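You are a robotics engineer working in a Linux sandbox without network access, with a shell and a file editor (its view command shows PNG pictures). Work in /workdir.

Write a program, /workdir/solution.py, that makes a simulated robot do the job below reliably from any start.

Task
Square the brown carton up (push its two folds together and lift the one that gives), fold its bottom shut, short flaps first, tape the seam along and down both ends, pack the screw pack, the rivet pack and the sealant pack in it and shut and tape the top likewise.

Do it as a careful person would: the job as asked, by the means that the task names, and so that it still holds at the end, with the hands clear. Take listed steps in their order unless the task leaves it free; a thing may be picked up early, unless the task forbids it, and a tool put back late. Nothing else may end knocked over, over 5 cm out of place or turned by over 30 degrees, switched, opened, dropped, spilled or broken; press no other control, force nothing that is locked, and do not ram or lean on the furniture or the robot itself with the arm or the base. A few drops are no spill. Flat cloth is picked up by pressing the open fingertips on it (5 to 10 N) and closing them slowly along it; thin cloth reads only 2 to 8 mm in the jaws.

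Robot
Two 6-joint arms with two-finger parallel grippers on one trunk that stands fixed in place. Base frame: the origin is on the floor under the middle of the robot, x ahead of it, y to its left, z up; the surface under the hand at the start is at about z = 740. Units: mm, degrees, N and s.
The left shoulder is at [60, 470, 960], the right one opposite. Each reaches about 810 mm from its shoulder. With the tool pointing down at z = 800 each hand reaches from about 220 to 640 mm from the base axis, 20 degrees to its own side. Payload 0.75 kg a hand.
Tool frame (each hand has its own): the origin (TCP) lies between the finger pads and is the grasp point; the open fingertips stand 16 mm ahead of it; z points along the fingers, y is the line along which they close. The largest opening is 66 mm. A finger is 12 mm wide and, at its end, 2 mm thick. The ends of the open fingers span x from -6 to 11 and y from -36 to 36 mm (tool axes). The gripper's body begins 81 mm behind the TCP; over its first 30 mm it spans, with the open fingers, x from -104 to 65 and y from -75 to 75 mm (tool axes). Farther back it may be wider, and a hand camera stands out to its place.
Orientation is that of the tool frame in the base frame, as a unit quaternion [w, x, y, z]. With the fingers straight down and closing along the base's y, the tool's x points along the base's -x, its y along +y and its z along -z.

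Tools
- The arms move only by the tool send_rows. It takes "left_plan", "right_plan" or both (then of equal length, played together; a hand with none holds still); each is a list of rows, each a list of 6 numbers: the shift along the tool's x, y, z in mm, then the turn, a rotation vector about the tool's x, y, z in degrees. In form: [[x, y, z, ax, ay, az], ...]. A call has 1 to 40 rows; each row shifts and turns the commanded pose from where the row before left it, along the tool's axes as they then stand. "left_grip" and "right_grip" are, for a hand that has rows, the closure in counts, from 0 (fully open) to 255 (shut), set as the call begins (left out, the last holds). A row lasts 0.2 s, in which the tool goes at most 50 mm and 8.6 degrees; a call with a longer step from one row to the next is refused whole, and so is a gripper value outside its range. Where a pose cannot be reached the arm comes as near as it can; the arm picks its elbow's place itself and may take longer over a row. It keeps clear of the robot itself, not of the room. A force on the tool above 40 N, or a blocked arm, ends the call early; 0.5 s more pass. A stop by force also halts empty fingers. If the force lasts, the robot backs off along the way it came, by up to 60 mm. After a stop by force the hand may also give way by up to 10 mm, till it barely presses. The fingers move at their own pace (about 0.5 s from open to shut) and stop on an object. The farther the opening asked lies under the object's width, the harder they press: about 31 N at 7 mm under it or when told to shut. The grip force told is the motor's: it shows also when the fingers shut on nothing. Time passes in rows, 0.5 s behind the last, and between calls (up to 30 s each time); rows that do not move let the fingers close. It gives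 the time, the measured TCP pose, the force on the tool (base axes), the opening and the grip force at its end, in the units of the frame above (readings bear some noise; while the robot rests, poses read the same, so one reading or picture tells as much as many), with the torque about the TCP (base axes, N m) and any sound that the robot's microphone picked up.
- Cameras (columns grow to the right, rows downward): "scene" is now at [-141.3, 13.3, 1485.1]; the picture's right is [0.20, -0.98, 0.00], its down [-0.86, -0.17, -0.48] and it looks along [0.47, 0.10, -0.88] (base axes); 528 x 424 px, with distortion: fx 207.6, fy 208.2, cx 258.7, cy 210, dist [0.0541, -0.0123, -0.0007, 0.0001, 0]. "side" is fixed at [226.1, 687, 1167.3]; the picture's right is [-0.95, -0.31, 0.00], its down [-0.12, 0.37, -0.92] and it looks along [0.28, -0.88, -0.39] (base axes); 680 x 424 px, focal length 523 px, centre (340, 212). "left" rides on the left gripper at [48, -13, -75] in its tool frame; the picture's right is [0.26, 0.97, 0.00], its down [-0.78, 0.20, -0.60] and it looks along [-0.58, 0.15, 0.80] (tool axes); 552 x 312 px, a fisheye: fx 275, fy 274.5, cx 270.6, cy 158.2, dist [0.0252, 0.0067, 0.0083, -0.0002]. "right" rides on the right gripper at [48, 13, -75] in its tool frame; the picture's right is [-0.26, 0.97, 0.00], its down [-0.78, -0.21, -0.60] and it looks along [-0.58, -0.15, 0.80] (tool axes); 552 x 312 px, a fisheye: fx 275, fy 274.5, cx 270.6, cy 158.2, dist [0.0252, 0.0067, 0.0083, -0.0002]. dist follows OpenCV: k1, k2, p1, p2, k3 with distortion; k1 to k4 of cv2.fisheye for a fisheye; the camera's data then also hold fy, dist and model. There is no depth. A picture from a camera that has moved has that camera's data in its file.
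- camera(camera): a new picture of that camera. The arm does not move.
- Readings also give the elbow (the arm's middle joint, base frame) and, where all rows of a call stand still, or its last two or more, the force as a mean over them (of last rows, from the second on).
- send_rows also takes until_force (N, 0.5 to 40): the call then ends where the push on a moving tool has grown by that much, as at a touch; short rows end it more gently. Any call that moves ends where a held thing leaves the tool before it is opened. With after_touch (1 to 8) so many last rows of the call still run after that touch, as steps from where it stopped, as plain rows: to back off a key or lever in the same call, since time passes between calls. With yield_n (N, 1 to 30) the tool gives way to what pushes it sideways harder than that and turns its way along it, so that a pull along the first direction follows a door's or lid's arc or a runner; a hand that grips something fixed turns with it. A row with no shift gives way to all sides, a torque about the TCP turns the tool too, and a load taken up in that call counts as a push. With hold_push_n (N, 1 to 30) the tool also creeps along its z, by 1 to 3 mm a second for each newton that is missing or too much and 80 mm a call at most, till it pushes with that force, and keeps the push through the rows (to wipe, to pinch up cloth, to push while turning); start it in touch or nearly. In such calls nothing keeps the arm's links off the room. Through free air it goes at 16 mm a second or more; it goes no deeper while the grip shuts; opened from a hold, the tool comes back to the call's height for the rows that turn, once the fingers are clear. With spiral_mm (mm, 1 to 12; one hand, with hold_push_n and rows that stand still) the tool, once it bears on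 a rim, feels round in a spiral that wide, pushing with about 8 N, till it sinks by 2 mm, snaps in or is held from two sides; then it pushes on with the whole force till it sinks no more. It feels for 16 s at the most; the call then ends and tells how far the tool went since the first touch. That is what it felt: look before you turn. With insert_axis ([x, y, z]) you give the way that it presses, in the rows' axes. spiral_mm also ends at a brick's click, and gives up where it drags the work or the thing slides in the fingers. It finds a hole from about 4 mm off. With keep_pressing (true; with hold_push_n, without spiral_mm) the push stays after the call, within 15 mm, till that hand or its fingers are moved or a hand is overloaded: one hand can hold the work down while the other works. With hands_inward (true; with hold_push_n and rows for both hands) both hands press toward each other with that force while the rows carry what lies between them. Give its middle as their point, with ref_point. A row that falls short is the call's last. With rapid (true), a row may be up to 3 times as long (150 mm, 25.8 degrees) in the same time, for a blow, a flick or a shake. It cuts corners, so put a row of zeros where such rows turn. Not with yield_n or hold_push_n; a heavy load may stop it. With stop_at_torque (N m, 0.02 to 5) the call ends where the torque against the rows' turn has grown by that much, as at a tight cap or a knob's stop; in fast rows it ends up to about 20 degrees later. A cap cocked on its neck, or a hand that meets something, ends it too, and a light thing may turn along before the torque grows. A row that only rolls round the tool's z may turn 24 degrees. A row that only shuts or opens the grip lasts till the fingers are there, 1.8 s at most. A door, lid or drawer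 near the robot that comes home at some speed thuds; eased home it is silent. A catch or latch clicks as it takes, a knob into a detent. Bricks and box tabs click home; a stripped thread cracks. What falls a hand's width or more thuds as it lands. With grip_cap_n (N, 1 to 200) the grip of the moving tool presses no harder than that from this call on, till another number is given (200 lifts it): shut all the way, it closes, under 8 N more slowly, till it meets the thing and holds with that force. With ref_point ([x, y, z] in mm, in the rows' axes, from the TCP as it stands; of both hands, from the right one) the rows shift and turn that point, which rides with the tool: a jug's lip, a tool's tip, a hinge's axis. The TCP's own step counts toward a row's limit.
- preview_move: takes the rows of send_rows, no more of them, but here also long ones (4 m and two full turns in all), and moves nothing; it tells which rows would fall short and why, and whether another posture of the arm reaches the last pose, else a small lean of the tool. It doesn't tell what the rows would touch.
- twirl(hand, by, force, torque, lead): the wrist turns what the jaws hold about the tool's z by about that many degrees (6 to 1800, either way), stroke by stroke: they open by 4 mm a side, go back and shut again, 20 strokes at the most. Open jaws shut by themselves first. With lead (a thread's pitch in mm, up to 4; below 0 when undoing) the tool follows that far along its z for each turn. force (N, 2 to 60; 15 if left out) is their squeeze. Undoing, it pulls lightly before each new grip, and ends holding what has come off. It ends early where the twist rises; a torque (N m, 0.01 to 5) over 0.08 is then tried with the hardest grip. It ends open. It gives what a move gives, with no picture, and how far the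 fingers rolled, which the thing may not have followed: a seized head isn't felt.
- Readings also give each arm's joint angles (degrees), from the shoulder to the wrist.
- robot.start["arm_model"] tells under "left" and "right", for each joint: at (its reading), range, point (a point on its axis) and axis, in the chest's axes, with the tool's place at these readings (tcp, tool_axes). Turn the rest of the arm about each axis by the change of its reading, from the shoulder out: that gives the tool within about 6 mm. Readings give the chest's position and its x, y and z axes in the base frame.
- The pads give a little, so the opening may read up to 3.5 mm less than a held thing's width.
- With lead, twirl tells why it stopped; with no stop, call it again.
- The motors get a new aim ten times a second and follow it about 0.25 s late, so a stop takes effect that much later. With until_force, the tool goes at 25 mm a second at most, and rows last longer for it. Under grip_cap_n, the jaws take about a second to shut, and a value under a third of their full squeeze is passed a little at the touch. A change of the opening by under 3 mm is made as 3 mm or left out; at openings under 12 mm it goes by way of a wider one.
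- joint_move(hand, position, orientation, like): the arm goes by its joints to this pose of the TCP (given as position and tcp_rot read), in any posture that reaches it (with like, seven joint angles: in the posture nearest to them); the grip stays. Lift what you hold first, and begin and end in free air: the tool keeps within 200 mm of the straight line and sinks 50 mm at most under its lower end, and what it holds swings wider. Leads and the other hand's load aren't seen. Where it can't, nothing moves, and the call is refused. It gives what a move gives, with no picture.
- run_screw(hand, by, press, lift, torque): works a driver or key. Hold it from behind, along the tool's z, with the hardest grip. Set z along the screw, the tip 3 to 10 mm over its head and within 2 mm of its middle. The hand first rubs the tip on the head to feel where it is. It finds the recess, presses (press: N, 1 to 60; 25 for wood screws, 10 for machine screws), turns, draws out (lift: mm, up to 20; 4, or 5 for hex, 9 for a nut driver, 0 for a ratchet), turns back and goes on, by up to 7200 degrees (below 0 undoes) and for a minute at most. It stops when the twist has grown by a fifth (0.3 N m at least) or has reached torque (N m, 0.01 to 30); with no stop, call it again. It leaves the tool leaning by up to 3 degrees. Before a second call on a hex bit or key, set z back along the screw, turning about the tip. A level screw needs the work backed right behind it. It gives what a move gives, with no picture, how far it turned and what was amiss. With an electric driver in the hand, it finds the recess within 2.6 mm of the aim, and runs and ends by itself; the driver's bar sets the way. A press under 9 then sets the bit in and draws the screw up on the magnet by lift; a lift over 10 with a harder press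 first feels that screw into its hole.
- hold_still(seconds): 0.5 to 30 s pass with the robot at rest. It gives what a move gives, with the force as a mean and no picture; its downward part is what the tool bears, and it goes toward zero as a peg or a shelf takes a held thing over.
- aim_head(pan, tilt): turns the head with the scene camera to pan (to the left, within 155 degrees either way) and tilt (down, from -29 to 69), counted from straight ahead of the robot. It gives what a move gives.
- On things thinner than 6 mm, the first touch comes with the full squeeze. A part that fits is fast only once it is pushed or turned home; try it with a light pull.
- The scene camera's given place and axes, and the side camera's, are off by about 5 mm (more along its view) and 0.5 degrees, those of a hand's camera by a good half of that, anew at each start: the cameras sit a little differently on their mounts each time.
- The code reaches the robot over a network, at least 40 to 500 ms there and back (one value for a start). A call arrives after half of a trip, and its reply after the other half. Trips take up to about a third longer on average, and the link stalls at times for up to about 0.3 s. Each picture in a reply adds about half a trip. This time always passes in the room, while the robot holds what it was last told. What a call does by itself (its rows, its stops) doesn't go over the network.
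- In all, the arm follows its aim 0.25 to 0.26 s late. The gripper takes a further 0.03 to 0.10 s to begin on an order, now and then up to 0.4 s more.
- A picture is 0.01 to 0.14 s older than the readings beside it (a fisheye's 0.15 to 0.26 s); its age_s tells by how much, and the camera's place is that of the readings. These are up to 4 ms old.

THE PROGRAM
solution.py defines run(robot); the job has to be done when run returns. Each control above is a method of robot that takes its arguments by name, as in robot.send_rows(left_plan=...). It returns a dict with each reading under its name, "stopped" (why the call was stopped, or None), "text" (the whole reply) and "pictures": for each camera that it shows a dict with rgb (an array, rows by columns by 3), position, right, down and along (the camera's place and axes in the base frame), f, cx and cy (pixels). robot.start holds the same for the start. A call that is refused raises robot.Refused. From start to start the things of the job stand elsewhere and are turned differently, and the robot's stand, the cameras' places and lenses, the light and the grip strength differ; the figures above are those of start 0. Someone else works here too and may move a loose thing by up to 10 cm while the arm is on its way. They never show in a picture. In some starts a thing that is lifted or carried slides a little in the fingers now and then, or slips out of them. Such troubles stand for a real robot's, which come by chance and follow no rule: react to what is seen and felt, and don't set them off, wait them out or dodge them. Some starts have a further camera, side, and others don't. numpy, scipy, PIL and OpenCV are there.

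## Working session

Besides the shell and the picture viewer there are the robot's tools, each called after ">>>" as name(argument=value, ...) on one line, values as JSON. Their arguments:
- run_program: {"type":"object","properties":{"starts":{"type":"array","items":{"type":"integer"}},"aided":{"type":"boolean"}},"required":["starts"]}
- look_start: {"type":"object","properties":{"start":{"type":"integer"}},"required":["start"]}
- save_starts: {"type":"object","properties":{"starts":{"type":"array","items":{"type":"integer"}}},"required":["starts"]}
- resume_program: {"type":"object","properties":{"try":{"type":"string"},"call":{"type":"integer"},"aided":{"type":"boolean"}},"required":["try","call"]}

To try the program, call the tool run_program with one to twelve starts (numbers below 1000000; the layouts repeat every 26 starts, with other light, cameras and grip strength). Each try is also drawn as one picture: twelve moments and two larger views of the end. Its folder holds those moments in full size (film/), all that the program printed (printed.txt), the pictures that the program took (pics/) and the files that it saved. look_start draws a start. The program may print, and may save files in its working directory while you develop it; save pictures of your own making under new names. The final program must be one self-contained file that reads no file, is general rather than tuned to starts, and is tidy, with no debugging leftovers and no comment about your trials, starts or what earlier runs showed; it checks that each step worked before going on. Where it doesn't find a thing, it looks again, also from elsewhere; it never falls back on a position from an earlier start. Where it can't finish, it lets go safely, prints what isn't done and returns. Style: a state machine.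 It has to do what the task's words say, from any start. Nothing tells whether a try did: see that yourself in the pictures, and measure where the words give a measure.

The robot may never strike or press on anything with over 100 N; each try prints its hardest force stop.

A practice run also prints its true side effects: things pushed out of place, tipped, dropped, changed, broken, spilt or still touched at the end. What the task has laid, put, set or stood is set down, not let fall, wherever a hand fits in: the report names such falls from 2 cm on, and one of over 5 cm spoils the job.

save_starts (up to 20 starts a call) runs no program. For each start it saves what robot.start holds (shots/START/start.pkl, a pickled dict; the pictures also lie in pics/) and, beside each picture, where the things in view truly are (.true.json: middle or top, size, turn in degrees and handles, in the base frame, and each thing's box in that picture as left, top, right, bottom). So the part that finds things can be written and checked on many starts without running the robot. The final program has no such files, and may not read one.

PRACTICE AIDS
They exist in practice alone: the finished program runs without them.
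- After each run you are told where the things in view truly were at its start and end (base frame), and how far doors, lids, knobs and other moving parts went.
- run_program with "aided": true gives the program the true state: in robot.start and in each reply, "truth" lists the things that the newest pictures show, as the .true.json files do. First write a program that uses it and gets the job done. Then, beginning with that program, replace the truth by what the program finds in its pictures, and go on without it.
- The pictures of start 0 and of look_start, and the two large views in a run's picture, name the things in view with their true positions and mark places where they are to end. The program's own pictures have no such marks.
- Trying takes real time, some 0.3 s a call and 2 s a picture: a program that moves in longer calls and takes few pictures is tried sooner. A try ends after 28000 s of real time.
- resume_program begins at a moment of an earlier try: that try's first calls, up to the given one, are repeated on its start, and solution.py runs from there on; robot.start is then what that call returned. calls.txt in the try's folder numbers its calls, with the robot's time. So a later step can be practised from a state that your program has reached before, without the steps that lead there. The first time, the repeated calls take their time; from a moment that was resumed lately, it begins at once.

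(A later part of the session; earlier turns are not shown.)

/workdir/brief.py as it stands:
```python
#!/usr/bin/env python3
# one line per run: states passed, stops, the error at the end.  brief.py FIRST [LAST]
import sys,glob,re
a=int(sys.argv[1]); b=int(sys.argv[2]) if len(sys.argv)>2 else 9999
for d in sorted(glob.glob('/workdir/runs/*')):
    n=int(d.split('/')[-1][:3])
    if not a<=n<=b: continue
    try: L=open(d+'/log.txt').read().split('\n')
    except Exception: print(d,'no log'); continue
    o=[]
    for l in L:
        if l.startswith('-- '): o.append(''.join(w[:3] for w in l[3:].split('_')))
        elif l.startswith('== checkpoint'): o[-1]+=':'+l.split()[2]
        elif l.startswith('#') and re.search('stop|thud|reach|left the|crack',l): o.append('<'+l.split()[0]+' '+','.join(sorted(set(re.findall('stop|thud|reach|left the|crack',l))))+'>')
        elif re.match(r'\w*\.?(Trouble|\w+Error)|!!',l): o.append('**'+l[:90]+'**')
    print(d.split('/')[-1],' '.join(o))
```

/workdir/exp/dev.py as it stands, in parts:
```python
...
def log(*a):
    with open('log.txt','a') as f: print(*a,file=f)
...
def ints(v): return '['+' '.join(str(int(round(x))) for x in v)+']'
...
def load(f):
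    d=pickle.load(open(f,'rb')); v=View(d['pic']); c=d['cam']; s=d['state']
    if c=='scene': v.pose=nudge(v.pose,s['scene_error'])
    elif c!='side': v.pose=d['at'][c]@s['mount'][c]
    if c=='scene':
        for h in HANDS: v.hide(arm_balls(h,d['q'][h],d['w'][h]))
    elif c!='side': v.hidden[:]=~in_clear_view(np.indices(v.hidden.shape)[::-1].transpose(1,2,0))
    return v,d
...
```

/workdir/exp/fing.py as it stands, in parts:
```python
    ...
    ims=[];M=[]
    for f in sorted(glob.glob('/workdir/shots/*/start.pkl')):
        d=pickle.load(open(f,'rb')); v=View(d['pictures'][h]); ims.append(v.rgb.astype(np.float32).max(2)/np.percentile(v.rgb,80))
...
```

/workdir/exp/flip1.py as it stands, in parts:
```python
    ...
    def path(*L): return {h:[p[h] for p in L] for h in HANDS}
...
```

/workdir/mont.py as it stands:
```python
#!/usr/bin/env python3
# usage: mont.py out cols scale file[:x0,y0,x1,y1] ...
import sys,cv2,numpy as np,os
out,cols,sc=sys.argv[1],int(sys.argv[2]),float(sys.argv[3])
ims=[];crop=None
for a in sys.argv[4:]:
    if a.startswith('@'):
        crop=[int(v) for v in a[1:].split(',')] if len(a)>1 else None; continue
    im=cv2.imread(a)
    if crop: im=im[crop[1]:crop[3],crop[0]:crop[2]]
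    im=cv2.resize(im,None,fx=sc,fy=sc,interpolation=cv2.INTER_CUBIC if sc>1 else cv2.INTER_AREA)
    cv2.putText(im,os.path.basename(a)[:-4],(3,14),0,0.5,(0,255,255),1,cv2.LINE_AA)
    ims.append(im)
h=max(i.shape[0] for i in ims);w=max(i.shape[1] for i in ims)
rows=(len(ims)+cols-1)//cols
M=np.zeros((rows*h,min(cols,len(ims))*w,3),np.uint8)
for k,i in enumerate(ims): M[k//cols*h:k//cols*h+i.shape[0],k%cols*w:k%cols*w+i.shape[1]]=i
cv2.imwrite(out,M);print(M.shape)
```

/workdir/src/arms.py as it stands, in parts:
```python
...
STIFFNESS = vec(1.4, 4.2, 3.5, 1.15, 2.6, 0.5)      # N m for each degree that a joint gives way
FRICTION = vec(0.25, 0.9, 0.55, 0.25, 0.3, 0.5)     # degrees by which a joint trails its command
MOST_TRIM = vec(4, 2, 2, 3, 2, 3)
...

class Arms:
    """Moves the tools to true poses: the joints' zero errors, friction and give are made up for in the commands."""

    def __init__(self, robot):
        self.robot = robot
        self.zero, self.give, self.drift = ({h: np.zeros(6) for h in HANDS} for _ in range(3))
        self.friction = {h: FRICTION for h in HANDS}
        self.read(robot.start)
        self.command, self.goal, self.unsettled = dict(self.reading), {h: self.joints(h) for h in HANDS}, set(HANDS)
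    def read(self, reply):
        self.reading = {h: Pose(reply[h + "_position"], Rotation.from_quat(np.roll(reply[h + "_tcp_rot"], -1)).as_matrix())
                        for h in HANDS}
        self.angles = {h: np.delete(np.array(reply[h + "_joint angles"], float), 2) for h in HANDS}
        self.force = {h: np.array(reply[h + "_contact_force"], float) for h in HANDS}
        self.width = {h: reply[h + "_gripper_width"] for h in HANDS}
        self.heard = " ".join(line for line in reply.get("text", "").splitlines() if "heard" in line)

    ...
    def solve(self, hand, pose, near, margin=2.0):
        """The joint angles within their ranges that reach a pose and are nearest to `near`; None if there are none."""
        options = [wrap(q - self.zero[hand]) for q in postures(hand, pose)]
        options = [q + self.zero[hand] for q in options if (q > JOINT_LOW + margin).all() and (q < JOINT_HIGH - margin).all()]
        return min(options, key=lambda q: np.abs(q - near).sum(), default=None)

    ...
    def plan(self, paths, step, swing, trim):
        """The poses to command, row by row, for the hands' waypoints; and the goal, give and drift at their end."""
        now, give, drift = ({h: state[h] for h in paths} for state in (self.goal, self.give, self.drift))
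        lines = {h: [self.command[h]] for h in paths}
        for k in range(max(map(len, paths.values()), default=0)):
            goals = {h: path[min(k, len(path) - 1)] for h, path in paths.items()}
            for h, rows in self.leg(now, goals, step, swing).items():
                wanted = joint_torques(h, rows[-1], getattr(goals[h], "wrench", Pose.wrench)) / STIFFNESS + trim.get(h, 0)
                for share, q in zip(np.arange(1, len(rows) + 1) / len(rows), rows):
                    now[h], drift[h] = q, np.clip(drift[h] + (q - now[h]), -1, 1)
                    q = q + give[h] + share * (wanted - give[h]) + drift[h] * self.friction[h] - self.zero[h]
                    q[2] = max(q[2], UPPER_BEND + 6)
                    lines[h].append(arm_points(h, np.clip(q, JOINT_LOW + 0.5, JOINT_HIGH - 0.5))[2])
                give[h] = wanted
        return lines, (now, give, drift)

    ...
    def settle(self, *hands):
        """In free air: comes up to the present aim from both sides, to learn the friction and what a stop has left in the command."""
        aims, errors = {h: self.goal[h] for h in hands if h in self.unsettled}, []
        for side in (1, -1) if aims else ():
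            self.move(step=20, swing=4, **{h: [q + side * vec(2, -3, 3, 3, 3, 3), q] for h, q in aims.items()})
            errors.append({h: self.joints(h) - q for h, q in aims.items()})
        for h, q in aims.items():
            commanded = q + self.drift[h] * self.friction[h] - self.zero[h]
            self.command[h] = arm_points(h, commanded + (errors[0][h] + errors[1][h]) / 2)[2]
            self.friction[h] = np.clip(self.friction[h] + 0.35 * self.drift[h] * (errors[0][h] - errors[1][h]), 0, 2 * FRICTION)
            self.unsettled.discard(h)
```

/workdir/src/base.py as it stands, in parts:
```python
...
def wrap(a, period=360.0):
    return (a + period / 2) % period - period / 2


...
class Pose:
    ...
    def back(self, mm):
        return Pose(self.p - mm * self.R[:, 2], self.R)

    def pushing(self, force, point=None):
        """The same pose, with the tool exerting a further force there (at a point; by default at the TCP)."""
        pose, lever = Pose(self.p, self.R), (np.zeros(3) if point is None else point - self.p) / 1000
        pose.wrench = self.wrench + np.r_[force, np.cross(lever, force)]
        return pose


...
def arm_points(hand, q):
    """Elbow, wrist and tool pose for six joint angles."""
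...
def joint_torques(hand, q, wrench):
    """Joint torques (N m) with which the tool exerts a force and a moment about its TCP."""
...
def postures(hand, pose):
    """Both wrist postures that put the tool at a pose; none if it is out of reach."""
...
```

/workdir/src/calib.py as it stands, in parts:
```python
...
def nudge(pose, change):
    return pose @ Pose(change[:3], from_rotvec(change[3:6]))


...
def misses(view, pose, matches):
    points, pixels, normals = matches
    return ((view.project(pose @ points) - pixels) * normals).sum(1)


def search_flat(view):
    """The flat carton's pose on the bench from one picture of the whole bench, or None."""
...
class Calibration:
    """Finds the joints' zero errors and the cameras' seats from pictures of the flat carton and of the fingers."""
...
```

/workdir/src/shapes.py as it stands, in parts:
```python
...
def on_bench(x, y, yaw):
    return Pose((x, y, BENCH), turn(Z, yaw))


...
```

```bash
cd /workdir/runs; for s in 26 30 33 35; do grep "'left'" 066_start$s/log.txt | sed 's/array//g; s/  */ /g' | cut -c1-250; grep -m1 "truth@" 066_start$s/log.txt; done; /workdir/mont.py /workdir/v/a.png 3 0.75 066_start33/p070_left.png $(ls 066_start35/p0[4-8]*_{left,right}.png 2>/dev/null) 064_start75/p28[6-9]_right.png
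```

```text
[0.4 0.5 0.4 0.5 0.2 0.6 0.5 0.8 0.4 0.9 0.5 0.5] {'left': ([-0.5, 0.8, -0.9, 1.3, 1.6, 1.5]), 'right': ([-0.1, 0.6, -0.7, -0.5, 2.3, 1.1])} [ 476.6 -122.1 740. ]
   truth@96: [carton 480 -120 742 y-119 t0] [gun 475 -533 769 y-4 t0]
[0.4 0.6 0.7 0.3 0.2 0.8 0.5 0.6 0.5 0.5 0.5 0.4] {'left': ([ 1.1, 0.7, -0.8, -3.2, 0.1, -2.1]), 'right': ([-1. , -0.3, 0.4, 1.7, 0.2, 2. ])} [463.5 -76. 740. ]
   truth@96: [carton 463 -76 742 y-105 t0] [gun 478 -518 769 y1 t0]
[0.3 0.3 0.3 0.2 0.4 0.3 0.2 0.3 0.3 0.4 0.3 0.3] {'left': ([-1.3, -0.3, 0.3, 2.2, 1.4, 0.2]), 'right': ([-0.8, 0. , -0.4, 3.1, 0.1, 1.2])} [ 439.3 -220.2 740. ]
   truth@223:
[0.6 0.5 0.6 1.1 0.6 0.5 1.1 1. 1.4 0.7 0.8] {'left': ([-2.3, 1.6, -1.3, 2.1, 2.3, 2.6]), 'right': ([ 1.6, 1.4, -1.2, -2.5, -2.4, -0.3])} [ 423.1 -266.5 740. ]
   truth@88: [carton 413 -271 742 y-85 t0]
(468, 1242, 3)
```

View /workdir/v/a.png

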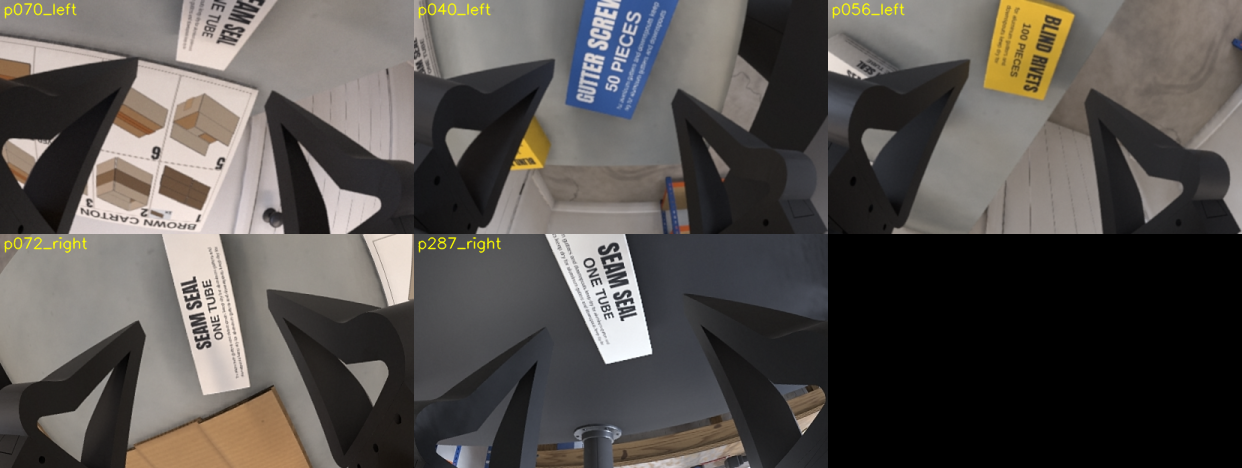

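```bash
cd /workdir; cat > exp/t_cal.py <<'E'
import sys; sys.path.insert(0,'/workdir/exp')
from dev import *
def shots(run):
    F=sorted(glob.glob(f'/workdir/runs/{run}/p0[0-3]*.pkl')); S=[]; scene=None
    for f in F:
        v,d=load(f)
        if np.abs(d['state']['scene_error']).max()>0: break
        if d['cam']=='scene': scene=v; t=d['truth'].get('brown carton')
        else: S.append((d['cam'],d['q'][d['cam']],v))
    return scene,S,t
if __name__=='__main__':
  for run in sys.argv[1:]:
    scene,S,t=shots(run); C=Calibration(scene,search_flat(scene))
    for s in S: C.add(*s)
    n=len(C.shots); e=C.solve(); print(run,len(S),n,np.array(e),'flat err',ints(C.flat.p[:2]-t['centre'][:2]))
    x=C.x*C.SPREAD; print('  L',x[:12],'\n  R',x[12:24],' scene',x[24:30])
    for h,q,v,m,_ in C.shots:
        told=v.pose
        def res(c): v.pose=nudge(told,c); return misses(v,C.flat,m)
        r=least_squares(res,np.zeros(6),loss='cauchy'); print('   ',h[0],ints(q),len(m[0]),f'{np.abs(r.fun).mean():.2f}','dp',told.R@r.x[:3],'dr',told.R@r.x[3:])
E
python3 exp/t_cal.py 066_start35
```

```text
066_start35 13 13 [0.6 0.5 0.7 1.1 0.6 0.5 1.  0.7 0.6 0.6] flat err [8 3]
  L [-2.1  1.5 -1.3  2.1  2.3  2.5 -2.2  2.6 -6.1 -0.3  1.5  0.1] 
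  R [ 1.4  0.8 -1.1 -2.6 -2.3  0.1  1.5  2.7  2.1 -0.8 -0.2 -0.1]  scene [-1.5 -0.2  3.9 -0.6 -0.5 -0.9]
    l [42 20 89 27 36 -118] 117 0.22 dp [-0.7 -0.5  5.1] dr [0.6 0.5 0.4]
    l [80 43 38 -44 67 -96] 120 0.16 dp [ 4.2 -0.3  1.7] dr [ 0.2  0.6 -0.2]
    l [73 7 105 -61 30 -56] 131 0.23 dp [ 0.1 -6.1  3.7] dr [ 0.8 -0.3 -0.2]
    l [60 30 42 -4 88 -51] 126 0.22 dp [ 1.4 -0.1 -1.2] dr [-0.1 -0.6 -0.3]
    l [27 45 54 61 95 -14] 125 0.26 dp [-1.7 -6.   2.8] dr [ 0.4 -0.2  0.1]
    l [59 47 47 35 53 27] 122 0.16 dp [-1.3  1.4  1.8] dr [-0.1  0.2  0.2]
    r [71 43 70 -57 112 -105] 131 0.12 dp [ 4.  -2.9  0.7] dr [0.2 0.9 0.4]
    r [62 -28 149 -68 56 -103] 104 0.14 dp [0.8 5.9 2.1] dr [-0.7  0.1 -0.5]
    r [-17 -20 144 63 35 105] 108 0.15 dp [-5.9  1.6  0.6] dr [-0.4 -0.9  0. ]
    r [-25 -17 116 23 92 -50] 92 0.18 dp [-5.5  4.2 -1.1] dr [-0.2 -0.4 -0.8]
```

```bash
cd /workdir; cat > /tmp/t.py <<'E'
import sys; sys.path.insert(0,'/workdir/exp')
from t_cal import *
A=[pickle.load(open(f,'rb')) for f in glob.glob('/workdir/shots/*/start.pkl')]
print(np.ptp([a['chest position'] for a in A],axis=0),np.ptp([a['chest axes'] for a in A],axis=0).max()*1000)
def grav(h,q):
    e,w,T=arm_points(h,q); tau=joint_torques(h,q,Pose(T.p).pushing(-9*Z,T.back(120).p).wrench)
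    f=joint_torques(h,q,Pose(T.p).pushing(-12*Z,e+.6*(w-e)).wrench); tau[:3]+=f[:3]
    f=joint_torques(h,q,Pose(T.p).pushing(-10*Z,SHOULDER[h]+.7*(e-SHOULDER[h])).wrench); tau[:2]+=f[:2]
    return tau
for run in sys.argv[1:]:
    scene,S,t=shots(run); C=Calibration(scene,search_flat(scene))
    prev={h:PARK for h in HANDS}; way={}
    for s in S: C.add(*s); way[id(s[2])]=np.sign(s[1]-prev[s[0]]); prev[s[0]]=s[1]
    sh=list(C.shots); F=on_bench(*t['centre'][:2],t['yaw'])
    for name,on in dict(zero='',tilt='t',sag='s',play='p',dirn='d',focal='f',sagplay='sp').items():
        def res(x):
            flat=nudge(F,np.r_[x[24:26]*3,x[27:30]*(5,1,1)*('t' in on),x[26]]); o=[x]
            for h,q,v,m,fg in sh:
                k=12*HANDS.index(h); y=x[k:k+12]*C.ARM_SPREAD; g=G[id(v)]; kk=30+k//2
                T=arm_points(h,q+y[:6]+('s' in on)*g*x[kk:kk+6]*vec(0,.2,.3,1,1,0)+('p' in on)*np.tanh(g/.15)*x[kk+12:kk+18]*.5+('d' in on)*way[id(v)]*x[kk:kk+6]*.5)[2]; v.pose=T@nudge(MOUNT[h],y[6:])
                v.focal=F0[id(v)]*(1+('f' in on)*x[kk]*.01)
                o+=[misses(v,flat,m)/3]
            return np.concatenate(o)
        G={id(s[2]):grav(s[0],s[1]) for s in sh}
        if name=='zero': F0={id(s[2]):s[2].focal for s in sh}
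        r=least_squares(res,np.zeros(54),loss='soft_l1',max_nfev=12); x=r.x
        print(run[-2:],name,f'{np.abs(r.fun[54:]).mean()*3:.2f} prior {(x**2).sum():.0f}',dict(t=x[27:30]*(5,1,1),s=x[30:42],p=x[42:]*.5,d=x[30:42]*.5,f=x[[30,36]]).get(on,''))
E
python3 /tmp/t.py 066_start35 & python3 /tmp/t.py 066_start26 > /tmp/o2; wait; cat /tmp/o2
```

```text
[0.4 0.5 0.3] 0.4
35 zero 1.07 prior 30 
35 tilt 1.02 prior 29 [ 2.  -0.1 -0.7]
35 sag 0.99 prior 55 [ 0.  -0.   1.4  0.2  0.3  0.   0.  -0.3 -0.5 -0.7  0.5  0. ]
35 play 1.02 prior 35 [-0.   0.3 -0.2 -0.1  0.   0.  -0.  -0.  -0.1 -0.1  0.2  0. ]
35 dirn 0.66 prior 43 [-0.2  0.1 -0.1 -0.5 -0.3 -0.6 -0.3 -0.6 -0.4 -0.2 -0.7 -0.3]
35 focal 1.00 prior 55 [1.3 3.5]
35 sagplay 0.96 prior 69 
[0.4 0.5 0.3] 0.4
26 zero 0.57 prior 10 
26 tilt 0.51 prior 12 [3.5 0.9 0.4]
26 sag 0.47 prior 12 [ 0.   0.2 -0.4  0.1 -0.4  0.  -0.   0.2  0.1  0.7  0.5  0. ]
26 play 0.52 prior 11 [ 0.   0.2 -0.2 -0.  -0.2 -0.  -0.   0.1 -0.2  0.   0.   0. ]
26 dirn 0.45 prior 12 [-0.  -0.  -0.1 -0.1  0.1 -0.1  0.2  0.2  0.1 -0.3  0.   0.2]
26 focal 0.57 prior 10 [0.1 0. ]
26 sagplay 0.41 prior 15 
```

```bash
cd /workdir/runs; for s in 26 30 33 35; do sed -n 8,12p 066_start$s/calls.txt | tr '\n' ' '; python3 -c "
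import sys; sys.path.insert(0,'/workdir/exp')
from dev import *
print([pickle.load(open(f,'rb'))['pic'].get('age_s') for f in sorted(glob.glob('066_start$s/p01*left.pkl'))])"; done; sed -n '/-- square/,$p' 066_start26/log.txt | grep -v "^  File\|^    [a-z~^]" | sed 's/\[gun[^]]*\]//' | cut -c1-190
```

```text
8 14.5 s send_rows 9 14.6 s camera 10 16.8 s send_rows 11 16.9 s camera 12 19.1 s send_rows [0.233, 0.24, 0.226, 0.249, 0.246]
8 16.1 s send_rows 9 16.2 s camera 10 20.4 s send_rows 11 20.5 s camera 12 22.2 s send_rows [0.224, 0.206, 0.202, 0.214, 0.207]
8 17.7 s send_rows 9 17.9 s camera 10 21.2 s send_rows 11 21.4 s camera 12 24.1 s send_rows [0.175, 0.18, 0.174, 0.17, 0.171]
8 14.8 s send_rows 9 14.8 s camera 10 17.8 s send_rows 11 17.8 s camera 12 19.8 s send_rows [0.212, 0.232, 0.214, 0.206, 0.217]
-- square
#113 t212 L[410 35 821] e[0 3 -7] a1 F[-3 3 1] w46 R[500 -411 826] e[-1 2 -6] a1 F[-1 0 1] w46
#114 t214 L[411 34 757] e[0 6 -8] a1 F[-6 6 3] w46 R[500 -408 765] e[0 1 -5] a1 F[1 0 2] w46
#115 t216 L[417 27 753] e[4 11 -5] a2 F[-9 15 14] w46 R[497 -398 757] e[0 -1 -4] a1 F[2 0 2] w46
#116 t217 L[416 20 753] e[2 4 -5] a1 F[-2 15 6] w46 R[496 -393 756] e[-1 5 -5] a1 F[6 -16 5] w45
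   truth@117: [carton 440 -101 742 y-78 t0] 
#118 t222 L[416 21 754] e[3 2 -5] a1 F[6 -2 1] w46 R[495 -370 843] e[3 -2 -2] a0 F[0 -6 -1] w46
   truth@119: [carton 441 -103 743 y-77 t0] lw=34 
413.9960337301115 12.53883880221008
#121 t235 L[414 24 754] e[1 6 -5] a1 F[-6 8 10] w46 R[493 -377 828] e[-1 1 -5] a1 F[2 0 1] w46
   truth@122: [carton 439 -100 742 y-78 t0] lw=27 
#123 t237 L[408 39 864] e[-2 3 -14] a2 F[-1 0 -4] w46 R[500 -391 958] e[4 -1 -2] a1 F[0 1 -3] w46
#124 t241 L[371 472 1176] e[-2 2 1] a1 F[3 0 4] w46 R[374 -471 1178] e[0 -1 3] a1 F[3 0 4] w46
   truth@125: [carton 439 -100 742 y-78 t0] 
      carton [453 -176] y-78 c26 moved [0 0 0] fit 0.99 err [2 0 0 0]
== checkpoint 126 after square
-- stand
#127 t247 R[334 -308 930] e[2 -3 1] a1 F[3 1 1] w50
#128 t251 R[332 -306 825] e[0 -1 -3] a1 F[1 0 3] w50
   truth@129: [carton 439 -100 742 y-78 t0] lw=26 
#130 t254 R[398 -291 816] e[5 2 -1] a1 F[-3 -1 4] w50
   truth@131: [carton 439 -100 742 y-78 t0] lw=22 
#132 t256 R[400 -292 817] e[7 1 0] a0 F[-1 -1 3] w3
   truth@133: Kbf=-9 [carton 440 -97 750 y-78 t4] lw=19 
#135 t269 R[515 -269 973] e[17 5 -3] a4 F[-8 -2 -3] w2
#136 t271 R[516 -273 956] e[18 2 -3] a4 F[2 1 4] w2
   truth@137: Kbf=3 [carton 366 -167 876 y-76 t89] lw=46 rw=46
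      carton [440 -212] y-75 c44 moved [18 12 0] fit 0.9 err [3 1 1 -2]
== checkpoint 138 after stand
-- overfold
#139 t277 L[346 -111 1050] e[-4 -1 -13] a2 F[-4 9 -4] w40
#140 t278 L[347 -113 999] e[-4 -3 -4] a1 F[2 -5 8] w40
#141 t280 L[346 -111 993] e[-4 -1 -10] a1 F[1 -1 5] w2
   truth@142: Kbf=3 [carton 365 -166 876 y-76 t90] lw=46 rw=46
#143 t286 L[352 -161 992] e[7 6 -14] a2 F[-4 14 -2] w2 R[491 -110 954] e[19 2 -8] a3 F[10 4 3] w3
   truth@144: [carton 374 -216 877 y-74 t90] lw=122 rw=122
#145 t290 L[317 -91 994] e[9 4 -10] a2 F[6 -8 2] w2 R[513 -148 955] e[10 13 -5] a3 F[7 6 4] w3
   truth@146: [carton 339 -144 876 y-74 t90] lw=80 rw=80
#147 t291 L[310 -92 992] e[2 3 -12] a2 F[3 -6 0] w30 R[514 -150 954] e[11 11 -5] a4 F[7 7 7] w3
#148 t294 L[381 57 1048] e[2 2 -8] a1 F[4 -5 1] w30
   truth@149: Kbf=3 [carton 341 -143 876 y-74 t90] lw=79 rw=79
      carton [425 -135] y-75 c80 moved [-6 17 0] fit 0.89 err [0 1 -1 1]
== checkpoint 150 after overfold
-- fold_left
#151 t297 L[402 36 1047] e[-2 4 -9] a2 F[-5 4 -2] w56
#152 t299 L[419 -6 994] e[3 6 -12] a2 F[-5 7 -2] w56
#153 t304 L[411 -71 913] e[0 7 -16] a3 F[-8 10 3] w56 R[526 -168 954] e[23 -7 -5] a4 F[8 1 5] w3
   truth@154: [carton 403 -267 876 y-77 t90] lw=122 rw=122
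#155 t308 L[311 -31 966] e[1 5 -11] a2 F[4 -6 -2] w56
#156 t311 L[325 -81 926] e[2 6 -16] a2 F[-1 1 3] w40
   truth@158: Kbf=3 [carton 403 -267 876 y-77 t90] lw=122 rw=122
#159 t313 L[325 -81 925] e[2 6 -17] a2 F[0 1 1] w0
   truth@160: Kbf=3 [carton 403 -267 876 y-77 t90] lw=122 rw=122
      carton [486 -250] y-77 c90 moved [127 30 -1] fit 0.31 0.78 err [48 14 0 -32]
== checkpoint 161 after fold_left
-- fold_right
#162 t316 R[518 -158 954] e[15 3 -5] a3 F[3 1 0] w30
#163 t318 R[521 -155 1039] e[18 6 -5] a4 F[-9 -6 -4] w30
#164 t321 R[542 -295 1031] e[0 0 0] a0 F[11 3 2] w55 right hand out of reach, : row 13 (row 13: joint 5, 6 at its end; short by 8.0 mm and 5.0 degrees)
File "/workdir/exp/aid.py", line 57, in play
                                 ~^^
dev.Trouble: an arm was stopped on its way

   truth@165: [carton 358 -248 876 y-77 t90] lw=72  rw=72
```

```bash
cd /workdir; grep -l joint_move runs/*/calls.txt | head -3; grep -h "the comm" runs/*/log.txt | sed 's/.*the comm/the comm/' | cut -c1-200 | sort | uniq -c | sort -rn | head -3
```

```text
runs/003_start0/calls.txt
runs/009_start12/calls.txt
runs/009_start18/calls.txt
      3 the commanded pose now lies on the row's line, as far along as the tool got
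      1 the commanded pose now lies on the row's line, as far along as the tool got"]
      1 the commanded pose is now the measured one
```

```bash
cd /workdir; cat > exp/t_track.py <<'E'
import sys; sys.path.insert(0,'/workdir/exp')
from dev import *
def grav(h,q):
    e,w,T=arm_points(h,q); tau=joint_torques(h,q,Pose(T.p).pushing(-9*Z,T.back(120).p).wrench)
    f=joint_torques(h,q,Pose(T.p).pushing(-12*Z,e+.6*(w-e)).wrench); tau[:3]+=f[:3]
    f=joint_torques(h,q,Pose(T.p).pushing(-10*Z,SHOULDER[h]+.7*(e-SHOULDER[h])).wrench); tau[:2]+=f[:2]
    return tau
def data(run,h):
    L=open(f'/workdir/runs/{run}/log.txt').read().split('\n')
    cal=next(int(l.split()[2]) for l in L if 'after calibrate' in l); end=max(int(l.split()[2]) for l in L if 'after clear_bench' in l)
    st=pickle.load(open(f'/workdir/runs/{run}/ck_{cal}.pkl','rb'))[1][1]; R=[]
    for l in open(f'/workdir/runs/{run}/joints2.txt'):
        hh,n,g,q,give,dr,F=json.loads(l); g,q,give,dr=map(np.array,(g,q,give,dr)); z=st['zero'][h]*(n>cal)
        if hh==h and 6<n<=min(end,100): R.append((n,g+give+dr*st['friction'][h]-z,q-z,dr))
    return R,st
if __name__=='__main__':
 np.set_printoptions(precision=2)
 for run in sys.argv[1:]:
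  for h in HANDS:
    R,st=data(run,h); P0=arm_points(h,PARK)[2]
    for on in ('','g','G'):
        def res(x):
            D=nudge(P0,x[:6]*(5,5,5,1,1,1))@P0.inv(); o=[]
            for n,c,q,dr in R:
                cq=min(postures(h,D@arm_points(h,c)[2]),key=lambda a:np.abs(wrap(a-c)).sum()); g=grav(h,q)/STIFFNESS
                o.append(wrap(cq-x[6:12]*dr+g*(x[12]*('g' in on)+x[12:18]*('G' in on))-q))
            return np.r_[np.ravel(o),x*.05]
        r=least_squares(res,np.zeros(18),loss='soft_l1',f_scale=.2); e=r.fun[:-18].reshape(-1,6); x=r.x
        print(run[-2:],h[0],len(R),on or '-','rms',e.std(0),*(('fr',x[6:12],'g',x[12:13] if on=='g' else x[13:17]) if on else ()))
E
python3 exp/t_track.py 066_start26 066_start30 066_start35
```

```text
26 l 54 - rms [0.23 0.45 0.54 0.44 0.42 0.34]
26 l 54 g rms [0.19 0.31 0.44 0.25 0.4  0.27] fr [0.05 0.65 0.45 0.16 0.07 0.12] g [0.49]
26 l 54 G rms [0.19 0.3  0.43 0.24 0.4  0.27] fr [0.05 0.64 0.47 0.12 0.06 0.11] g [0.47 0.55 0.93 0.58]
26 r 7 - rms [0.19 0.41 0.24 0.29 0.21 0.19]
26 r 7 g rms [0.14 0.26 0.31 0.17 0.21 0.24] fr [0.23 0.7  0.59 0.23 0.25 0.43] g [0.41]
26 r 7 G rms [0.15 0.2  0.27 0.21 0.14 0.29] fr [0.32 0.77 0.56 0.17 0.2  0.42] g [0.54 0.2  0.55 1.91]
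30 l 53 - rms [0.23 0.47 0.42 0.33 0.34 0.32]
30 l 53 g rms [0.23 0.3  0.29 0.23 0.33 0.29] fr [0.08 0.64 0.56 0.06 0.29 0.21] g [0.44]
30 l 53 G rms [0.22 0.3  0.3  0.22 0.33 0.28] fr [0.08 0.64 0.56 0.08 0.3  0.2 ] g [0.43 0.45 0.19 2.5 ]
30 r 7 - rms [0.23 0.17 0.18 0.1  0.17 0.18]
30 r 7 g rms [0.17 0.13 0.14 0.09 0.16 0.24] fr [0.28 0.46 0.49 0.28 0.17 0.38] g [0.31]
30 r 7 G rms [0.17 0.14 0.13 0.09 0.13 0.24] fr [0.28 0.47 0.51 0.26 0.18 0.39] g [0.32 0.37 0.54 1.06]
35 l 33 - rms [0.31 0.68 0.6  0.42 0.48 0.35]
35 l 33 g rms [0.25 0.49 0.58 0.28 0.48 0.3 ] fr [0.07 0.78 0.54 0.11 0.25 0.14] g [0.44]
35 l 33 G rms [0.25 0.49 0.58 0.23 0.48 0.3 ] fr [0.09 0.79 0.53 0.02 0.27 0.14] g [0.46 0.39 1.62 0.64]
35 r 21 - rms [0.25 0.63 0.67 0.38 0.44 0.22]
35 r 21 g rms [0.25 0.42 0.67 0.3  0.44 0.23] fr [0.13 0.7  0.46 0.28 0.06 0.28] g [0.39]
35 r 21 G rms [0.25 0.42 0.67 0.3  0.43 0.22] fr [0.12 0.67 0.47 0.24 0.07 0.28] g [ 0.36  0.44  0.64 -0.28]
```

```bash
cd /workdir; cat > /tmp/t.py <<'E'
import sys; sys.path.insert(0,'/workdir/exp')
from t_track import *
def parts(h,q):
    e,w,T=arm_points(h,q); a=joint_torques(h,q,Pose(T.p).pushing(-Z,T.p).wrench); b=joint_torques(h,q,Pose(T.p).pushing(-Z,w).wrench)
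    c=joint_torques(h,q,Pose(T.p).pushing(-Z,e).wrench)*(1,1,0,0,0,0); return np.array([a,b,c])/STIFFNESS
for run,h in (('066_start26','left'),('066_start30','left'),('066_start33','left'),('066_start35','left'),('066_start35','right')):
    R,st=data(run,h); P0=arm_points(h,PARK)[2]; G=[parts(h,r[2]) for r in R]
    def res(x):
        D=nudge(P0,x[:6]*(5,5,5,1,1,1))@P0.inv(); o=[]
        for (n,c,q,dr),g in zip(R,G):
            cq=min(postures(h,D@arm_points(h,c)[2]),key=lambda a:np.abs(wrap(a-c)).sum())
            o.append(wrap(cq-x[6:12]*dr+x[12:15]@g-q))
        return np.r_[np.ravel(o),x*.03]
    r=least_squares(res,np.zeros(15),loss='soft_l1',f_scale=.2); e=r.fun[:-15].reshape(-1,6); x=r.x
    print(run[-2:],h[0],'rms',(e.std(0)*100).round(),'N at tcp,wrist,elbow',x[12:],'D',x[:6]*(5,5,5,1,1,1),'fr',st['friction'][h])
    if run[-2:]=='35' and h=='left':
        p=R[0][1]
        for (n,c,q,dr),ee in list(zip(R,e))[:20]: print(n,'dq',ints(c-p),'lag',ints(10*(ee+x[6:12]*dr))); p=c
E
python3 /tmp/t.py
```

```text
26 l rms [19. 30. 44. 24. 40. 27.] N at tcp,wrist,elbow [3.1 5.6 2.5] D [-0.7  0.8 -7.4 -0.1 -1.3  0.1] fr [0.3 0.6 0.4 0.3 0.3 0.3]
30 l rms [23. 30. 29. 23. 33. 29.] N at tcp,wrist,elbow [1.6 5.5 5.7] D [-0.1 -1.3 -6.1  0.1 -1.1  0.2] fr [0.2 0.5 0.4 0.3 0.3 0.4]
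33 l rms [23. 26. 52. 28. 32. 36.] N at tcp,wrist,elbow [4.  2.  7.4] D [-1.7 -0.5 -6.8 -0.1 -1.3  0. ] fr [0.2 0.5 0.5 0.2 0.1 0.4]
35 l rms [25. 48. 59. 23. 48. 30.] N at tcp,wrist,elbow [5.3 0.2 9.7] D [-0.8 -0.2 -5.9 -0.1 -1.3  0.3] fr [0.4 0.7 0.5 0.1 0.2 0.5]
8 dq [0 0 0 0 0 0] lag [2 7 5 0 -1 -1]
10 dq [38 24 -55 -72 33 23] lag [1 16 -15 -2 7 3]
12 dq [-7 -39 71 -17 -39 40] lag [-1 -9 14 -9 -5 14]
14 dq [-13 24 -64 58 58 5] lag [-1 6 1 3 -1 2]
16 dq [-33 15 14 65 7 36] lag [-1 7 5 0 1 3]
18 dq [32 1 -8 -26 -43 42] lag [-5 2 9 -1 -3 1]
20 dq [-59 -62 38 -36 43 -28] lag [1 -9 7 -4 2 0]
38 dq [66 60 -38 -2 -10 135] lag [0 11 -6 -1 -3 5]
39 dq [0 4 11 0 -14 0] lag [-3 7 9 -2 -6 2]
41 dq [1 2 -3 0 -1 2] lag [3 8 -1 -1 -3 4]
42 dq [0 0 1 1 -2 0] lag [2 5 6 2 -2 0]
43 dq [0 2 2 0 -3 0] lag [1 8 7 1 -2 -2]
44 dq [0 0 0 0 0 0] lag [1 7 7 1 -1 -2]
45 dq [0 -8 -14 -2 21 1] lag [5 -9 -11 0 4 4]
46 dq [24 1 -3 0 3 -51] lag [0 -9 9 0 -4 -5]
47 dq [0 1 10 0 -10 0] lag [-2 10 10 -1 -8 0]
48 dq [-1 1 0 1 -2 0] lag [-6 21 7 1 -14 2]
49 dq [0 0 0 0 0 0] lag [-2 9 1 0 1 1]
50 dq [1 -2 -11 -1 13 0] lag [5 -3 -15 -2 10 0]
51 dq [-88 -63 46 0 2 -88] lag [0 -7 3 -1 2 -4]
35 r rms [25. 42. 67. 30. 44. 22.] N at tcp,wrist,elbow [1.5 5.4 2.1] D [ 0.6  1.4 -4.1 -0.1 -1.4  0. ] fr [0.3 0.4 0.4 0.2 0.2 0.4]
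```

```bash
cd /workdir; python3 - <<'E'
p='src/arms.py'; s=open(p).read()
s=s.replace('''class Arms:''','''def sag(hand, q):
    """Degrees by which the joints give way under the part of the arm's weight that the motors do not make up for."""
    elbow, wrist, tool = arm_points(hand, q)
    return (joint_torques(hand, q, tool.pushing(3 * Z).pushing(4 * Z, wrist).wrench)
            + joint_torques(hand, q, tool.pushing(5 * Z, elbow).wrench) * (0, 1, 0, 0, 0, 0)) / STIFFNESS


class Arms:''')
s=s.replace("q = q + give[h] + share * (wanted - give[h]) + drift[h] * self.friction[h] - self.zero[h]","q = q + give[h] + share * (wanted - give[h]) + drift[h] * self.friction[h] + sag(h, q) - self.zero[h]")
s=s.replace("commanded = q + self.drift[h] * self.friction[h] - self.zero[h]","commanded = q + self.drift[h] * self.friction[h] + sag(h, q) - self.zero[h]")
s=s.replace("FRICTION = vec(0.25, 0.9, 0.55, 0.25, 0.3, 0.5)  ","FRICTION = vec(0.25, 0.7, 0.55, 0.25, 0.3, 0.4)  ")
open(p,'w').write(s)
E
cat > jerr.py <<'E'
#!/usr/bin/env python3
# jerr.py RUN hand first last: goal joints and joint errors
import sys,json,glob,numpy as np
I=lambda v:' '.join(str(int(round(x))) for x in v)
for l in open(glob.glob(f'/workdir/runs/{sys.argv[1]}*/joints2.txt')[0]):
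    h,n,g,q,give,dr,F=json.loads(l)
    if h[0]==sys.argv[2] and int(sys.argv[3])<=n<=int(sys.argv[4]): print(n,'q',I(g),'| err*10',I(10*(np.array(q)-g)),'| give*10',I(10*np.array(give)))
E
chmod +x jerr.py; ./jerr.py 066_start26 r 128 163; sed -n 132,137p runs/066_start26/calls.txt; for s in 30 33; do sed -n '/-- stand/,$p' runs/066_start$s/log.txt | grep "^#\|truth\|carton" | sed 's/\[gun[^]]*\]//' | cut -c1-190; done
```

```text
128 q 36 5 158 -166 29 94 | err*10 -7 4 -2 -16 -5 -1 | give*10 0 0 0 0 0 0
130 q 34 35 151 -168 81 94 | err*10 -10 -2 -10 -15 -15 -4 | give*10 0 0 0 0 0 0
132 q 34 35 151 -168 81 94 | err*10 -10 2 -12 -9 -7 -5 | give*10 0 0 0 0 0 0
135 q 20 24 73 10 82 -86 | err*10 0 7 -4 -1801 -1602 1798 | give*10 0 0 0 0 0 0
136 q 20 25 75 10 79 -87 | err*10 -4 10 -9 -1801 -1550 1798 | give*10 0 0 0 0 0 0
143 q 38 38 52 9 86 -68 | err*10 -7 17 -13 -1808 -1687 1796 | give*10 0 0 0 0 0 0
145 q 31 37 54 10 86 -74 | err*10 7 13 -12 -1802 -1686 1798 | give*10 0 0 0 0 0 0
147 q 31 37 54 10 86 -74 | err*10 4 9 -4 -1800 -1678 1795 | give*10 0 6 4 -1 0 0
153 q 31 37 54 10 86 -74 | err*10 -16 6 0 -1806 -1675 1795 | give*10 -3 6 5 -3 0 0
162 q 31 37 54 10 86 -74 | err*10 -4 7 -1 -1802 -1679 1795 | give*10 0 0 0 0 0 0
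163 q 31 42 29 10 106 -71 | err*10 -4 12 -11 -1804 -2083 1803 | give*10 0 0 0 0 0 0
132 255.6 s send_rows
133 255.8 s camera
134 264.6 s send_rows
135 269.2 s send_rows
136 270.7 s send_rows
137 270.9 s camera
#122 t236 R[315 -311 936] e[0 -5 0] a1 F[4 1 1] w50
#123 t239 R[313 -308 831] e[-2 -3 -3] a1 F[1 1 2] w50
   truth@124: [carton 428 -109 742 y-81 t0] lw=28  rw=28
#125 t241 R[380 -294 823] e[4 2 0] a1 F[-1 0 4] w50
   truth@126: [carton 428 -109 742 y-80 t0] lw=26  rw=26
#127 t243 R[381 -295 825] e[5 1 1] a0 F[-1 0 4] w3
   truth@128: Kbf=-9 [carton 427 -104 749 y-81 t4] lw=21  rw=21
#129 t251 R[501 -269 972] e[1 1 -4] a1 F[-6 -2 -3] w2
#130 t253 R[501 -272 957] e[2 -3 -2] a0 F[2 -1 7] w2
   truth@131: [carton 342 -171 879 y-75 t91] lw=46 rw=46
      carton [420 -210] y-75 c48 moved [14 -7 0] fit 0.87 err [0 5 0 2]
#133 t259 L[325 -116 1052] e[-3 -2 -11] a2 F[-4 8 -2] w40
#134 t260 L[325 -116 996] e[-3 -3 -8] a2 F[0 -2 5] w40
#135 t262 L[331 -114 994] e[4 -1 -9] a1 F[0 0 4] w2
   truth@136: [carton 347 -163 876 y-75 t90] lw=43 rw=43
#137 t268 L[333 -163 994] e[0 0 0] a0 F[5 -11 5] w2 R[484 -123 956] e[0 0 0] a0 F[-2 -2 -1] w2 stopped in row 27 (left hand): the arm was blocked (arm near the other arm)
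   truth@138: [carton 347 -213 877 y-75 t90] lw=116 rw=116
#244 t612 R[334 -310 936] e[4 -3 3] a1 F[4 2 0] w50
#245 t616 R[332 -309 834] e[2 -2 3] a1 F[1 1 2] w50
   truth@246: [carton 439 -110 742 y-80 t0] lw=27 rw=27
#247 t619 R[396 -296 824] e[6 0 4] a0 F[-2 1 3] w50
   truth@248: [carton 439 -110 742 y-80 t0] lw=24 rw=24
#249 t621 R[398 -297 824] e[8 -2 3] a1 F[-1 -2 1] w2
   truth@250: Kbf=-8 [carton 440 -107 752 y-81 t5] lw=19 rw=19
#252 t632 R[500 -274 976] e[1 -1 0] a1 F[-7 -2 -3] w2
#253 t634 R[503 -274 961] e[4 -1 2] a0 F[1 0 2] w2
   truth@254: [carton 340 -180 879 y-76 t91] lw=48 rw=48
    self.see_carton((-8, 0, 8))
  File "/workdir/exp/aid.py", line 24, in see_carton
    try: n=_see_carton(j,*a,**k)
  File "/workdir/src/senses.py", line 64, in see_carton
    raise Trouble("the carton is not as it should be")
dev.Trouble: the carton is not as it should be
   truth@255: [carton 340 -180 879 y-76 t91] lw=48 rw=48
```

```bash
cd /workdir/runs/066_start26; ls p14[4-9]*.png p15*.png; /workdir/mont.py /workdir/v/a.png 3 2 @110,110,320,270 p149_scene.png p154_scene.png p157_scene.png
```

```text
p144_side.png
p146_side.png
p149_scene.png
p154_scene.png
p157_scene.png
p158_left.png
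(320, 1260, 3)
```

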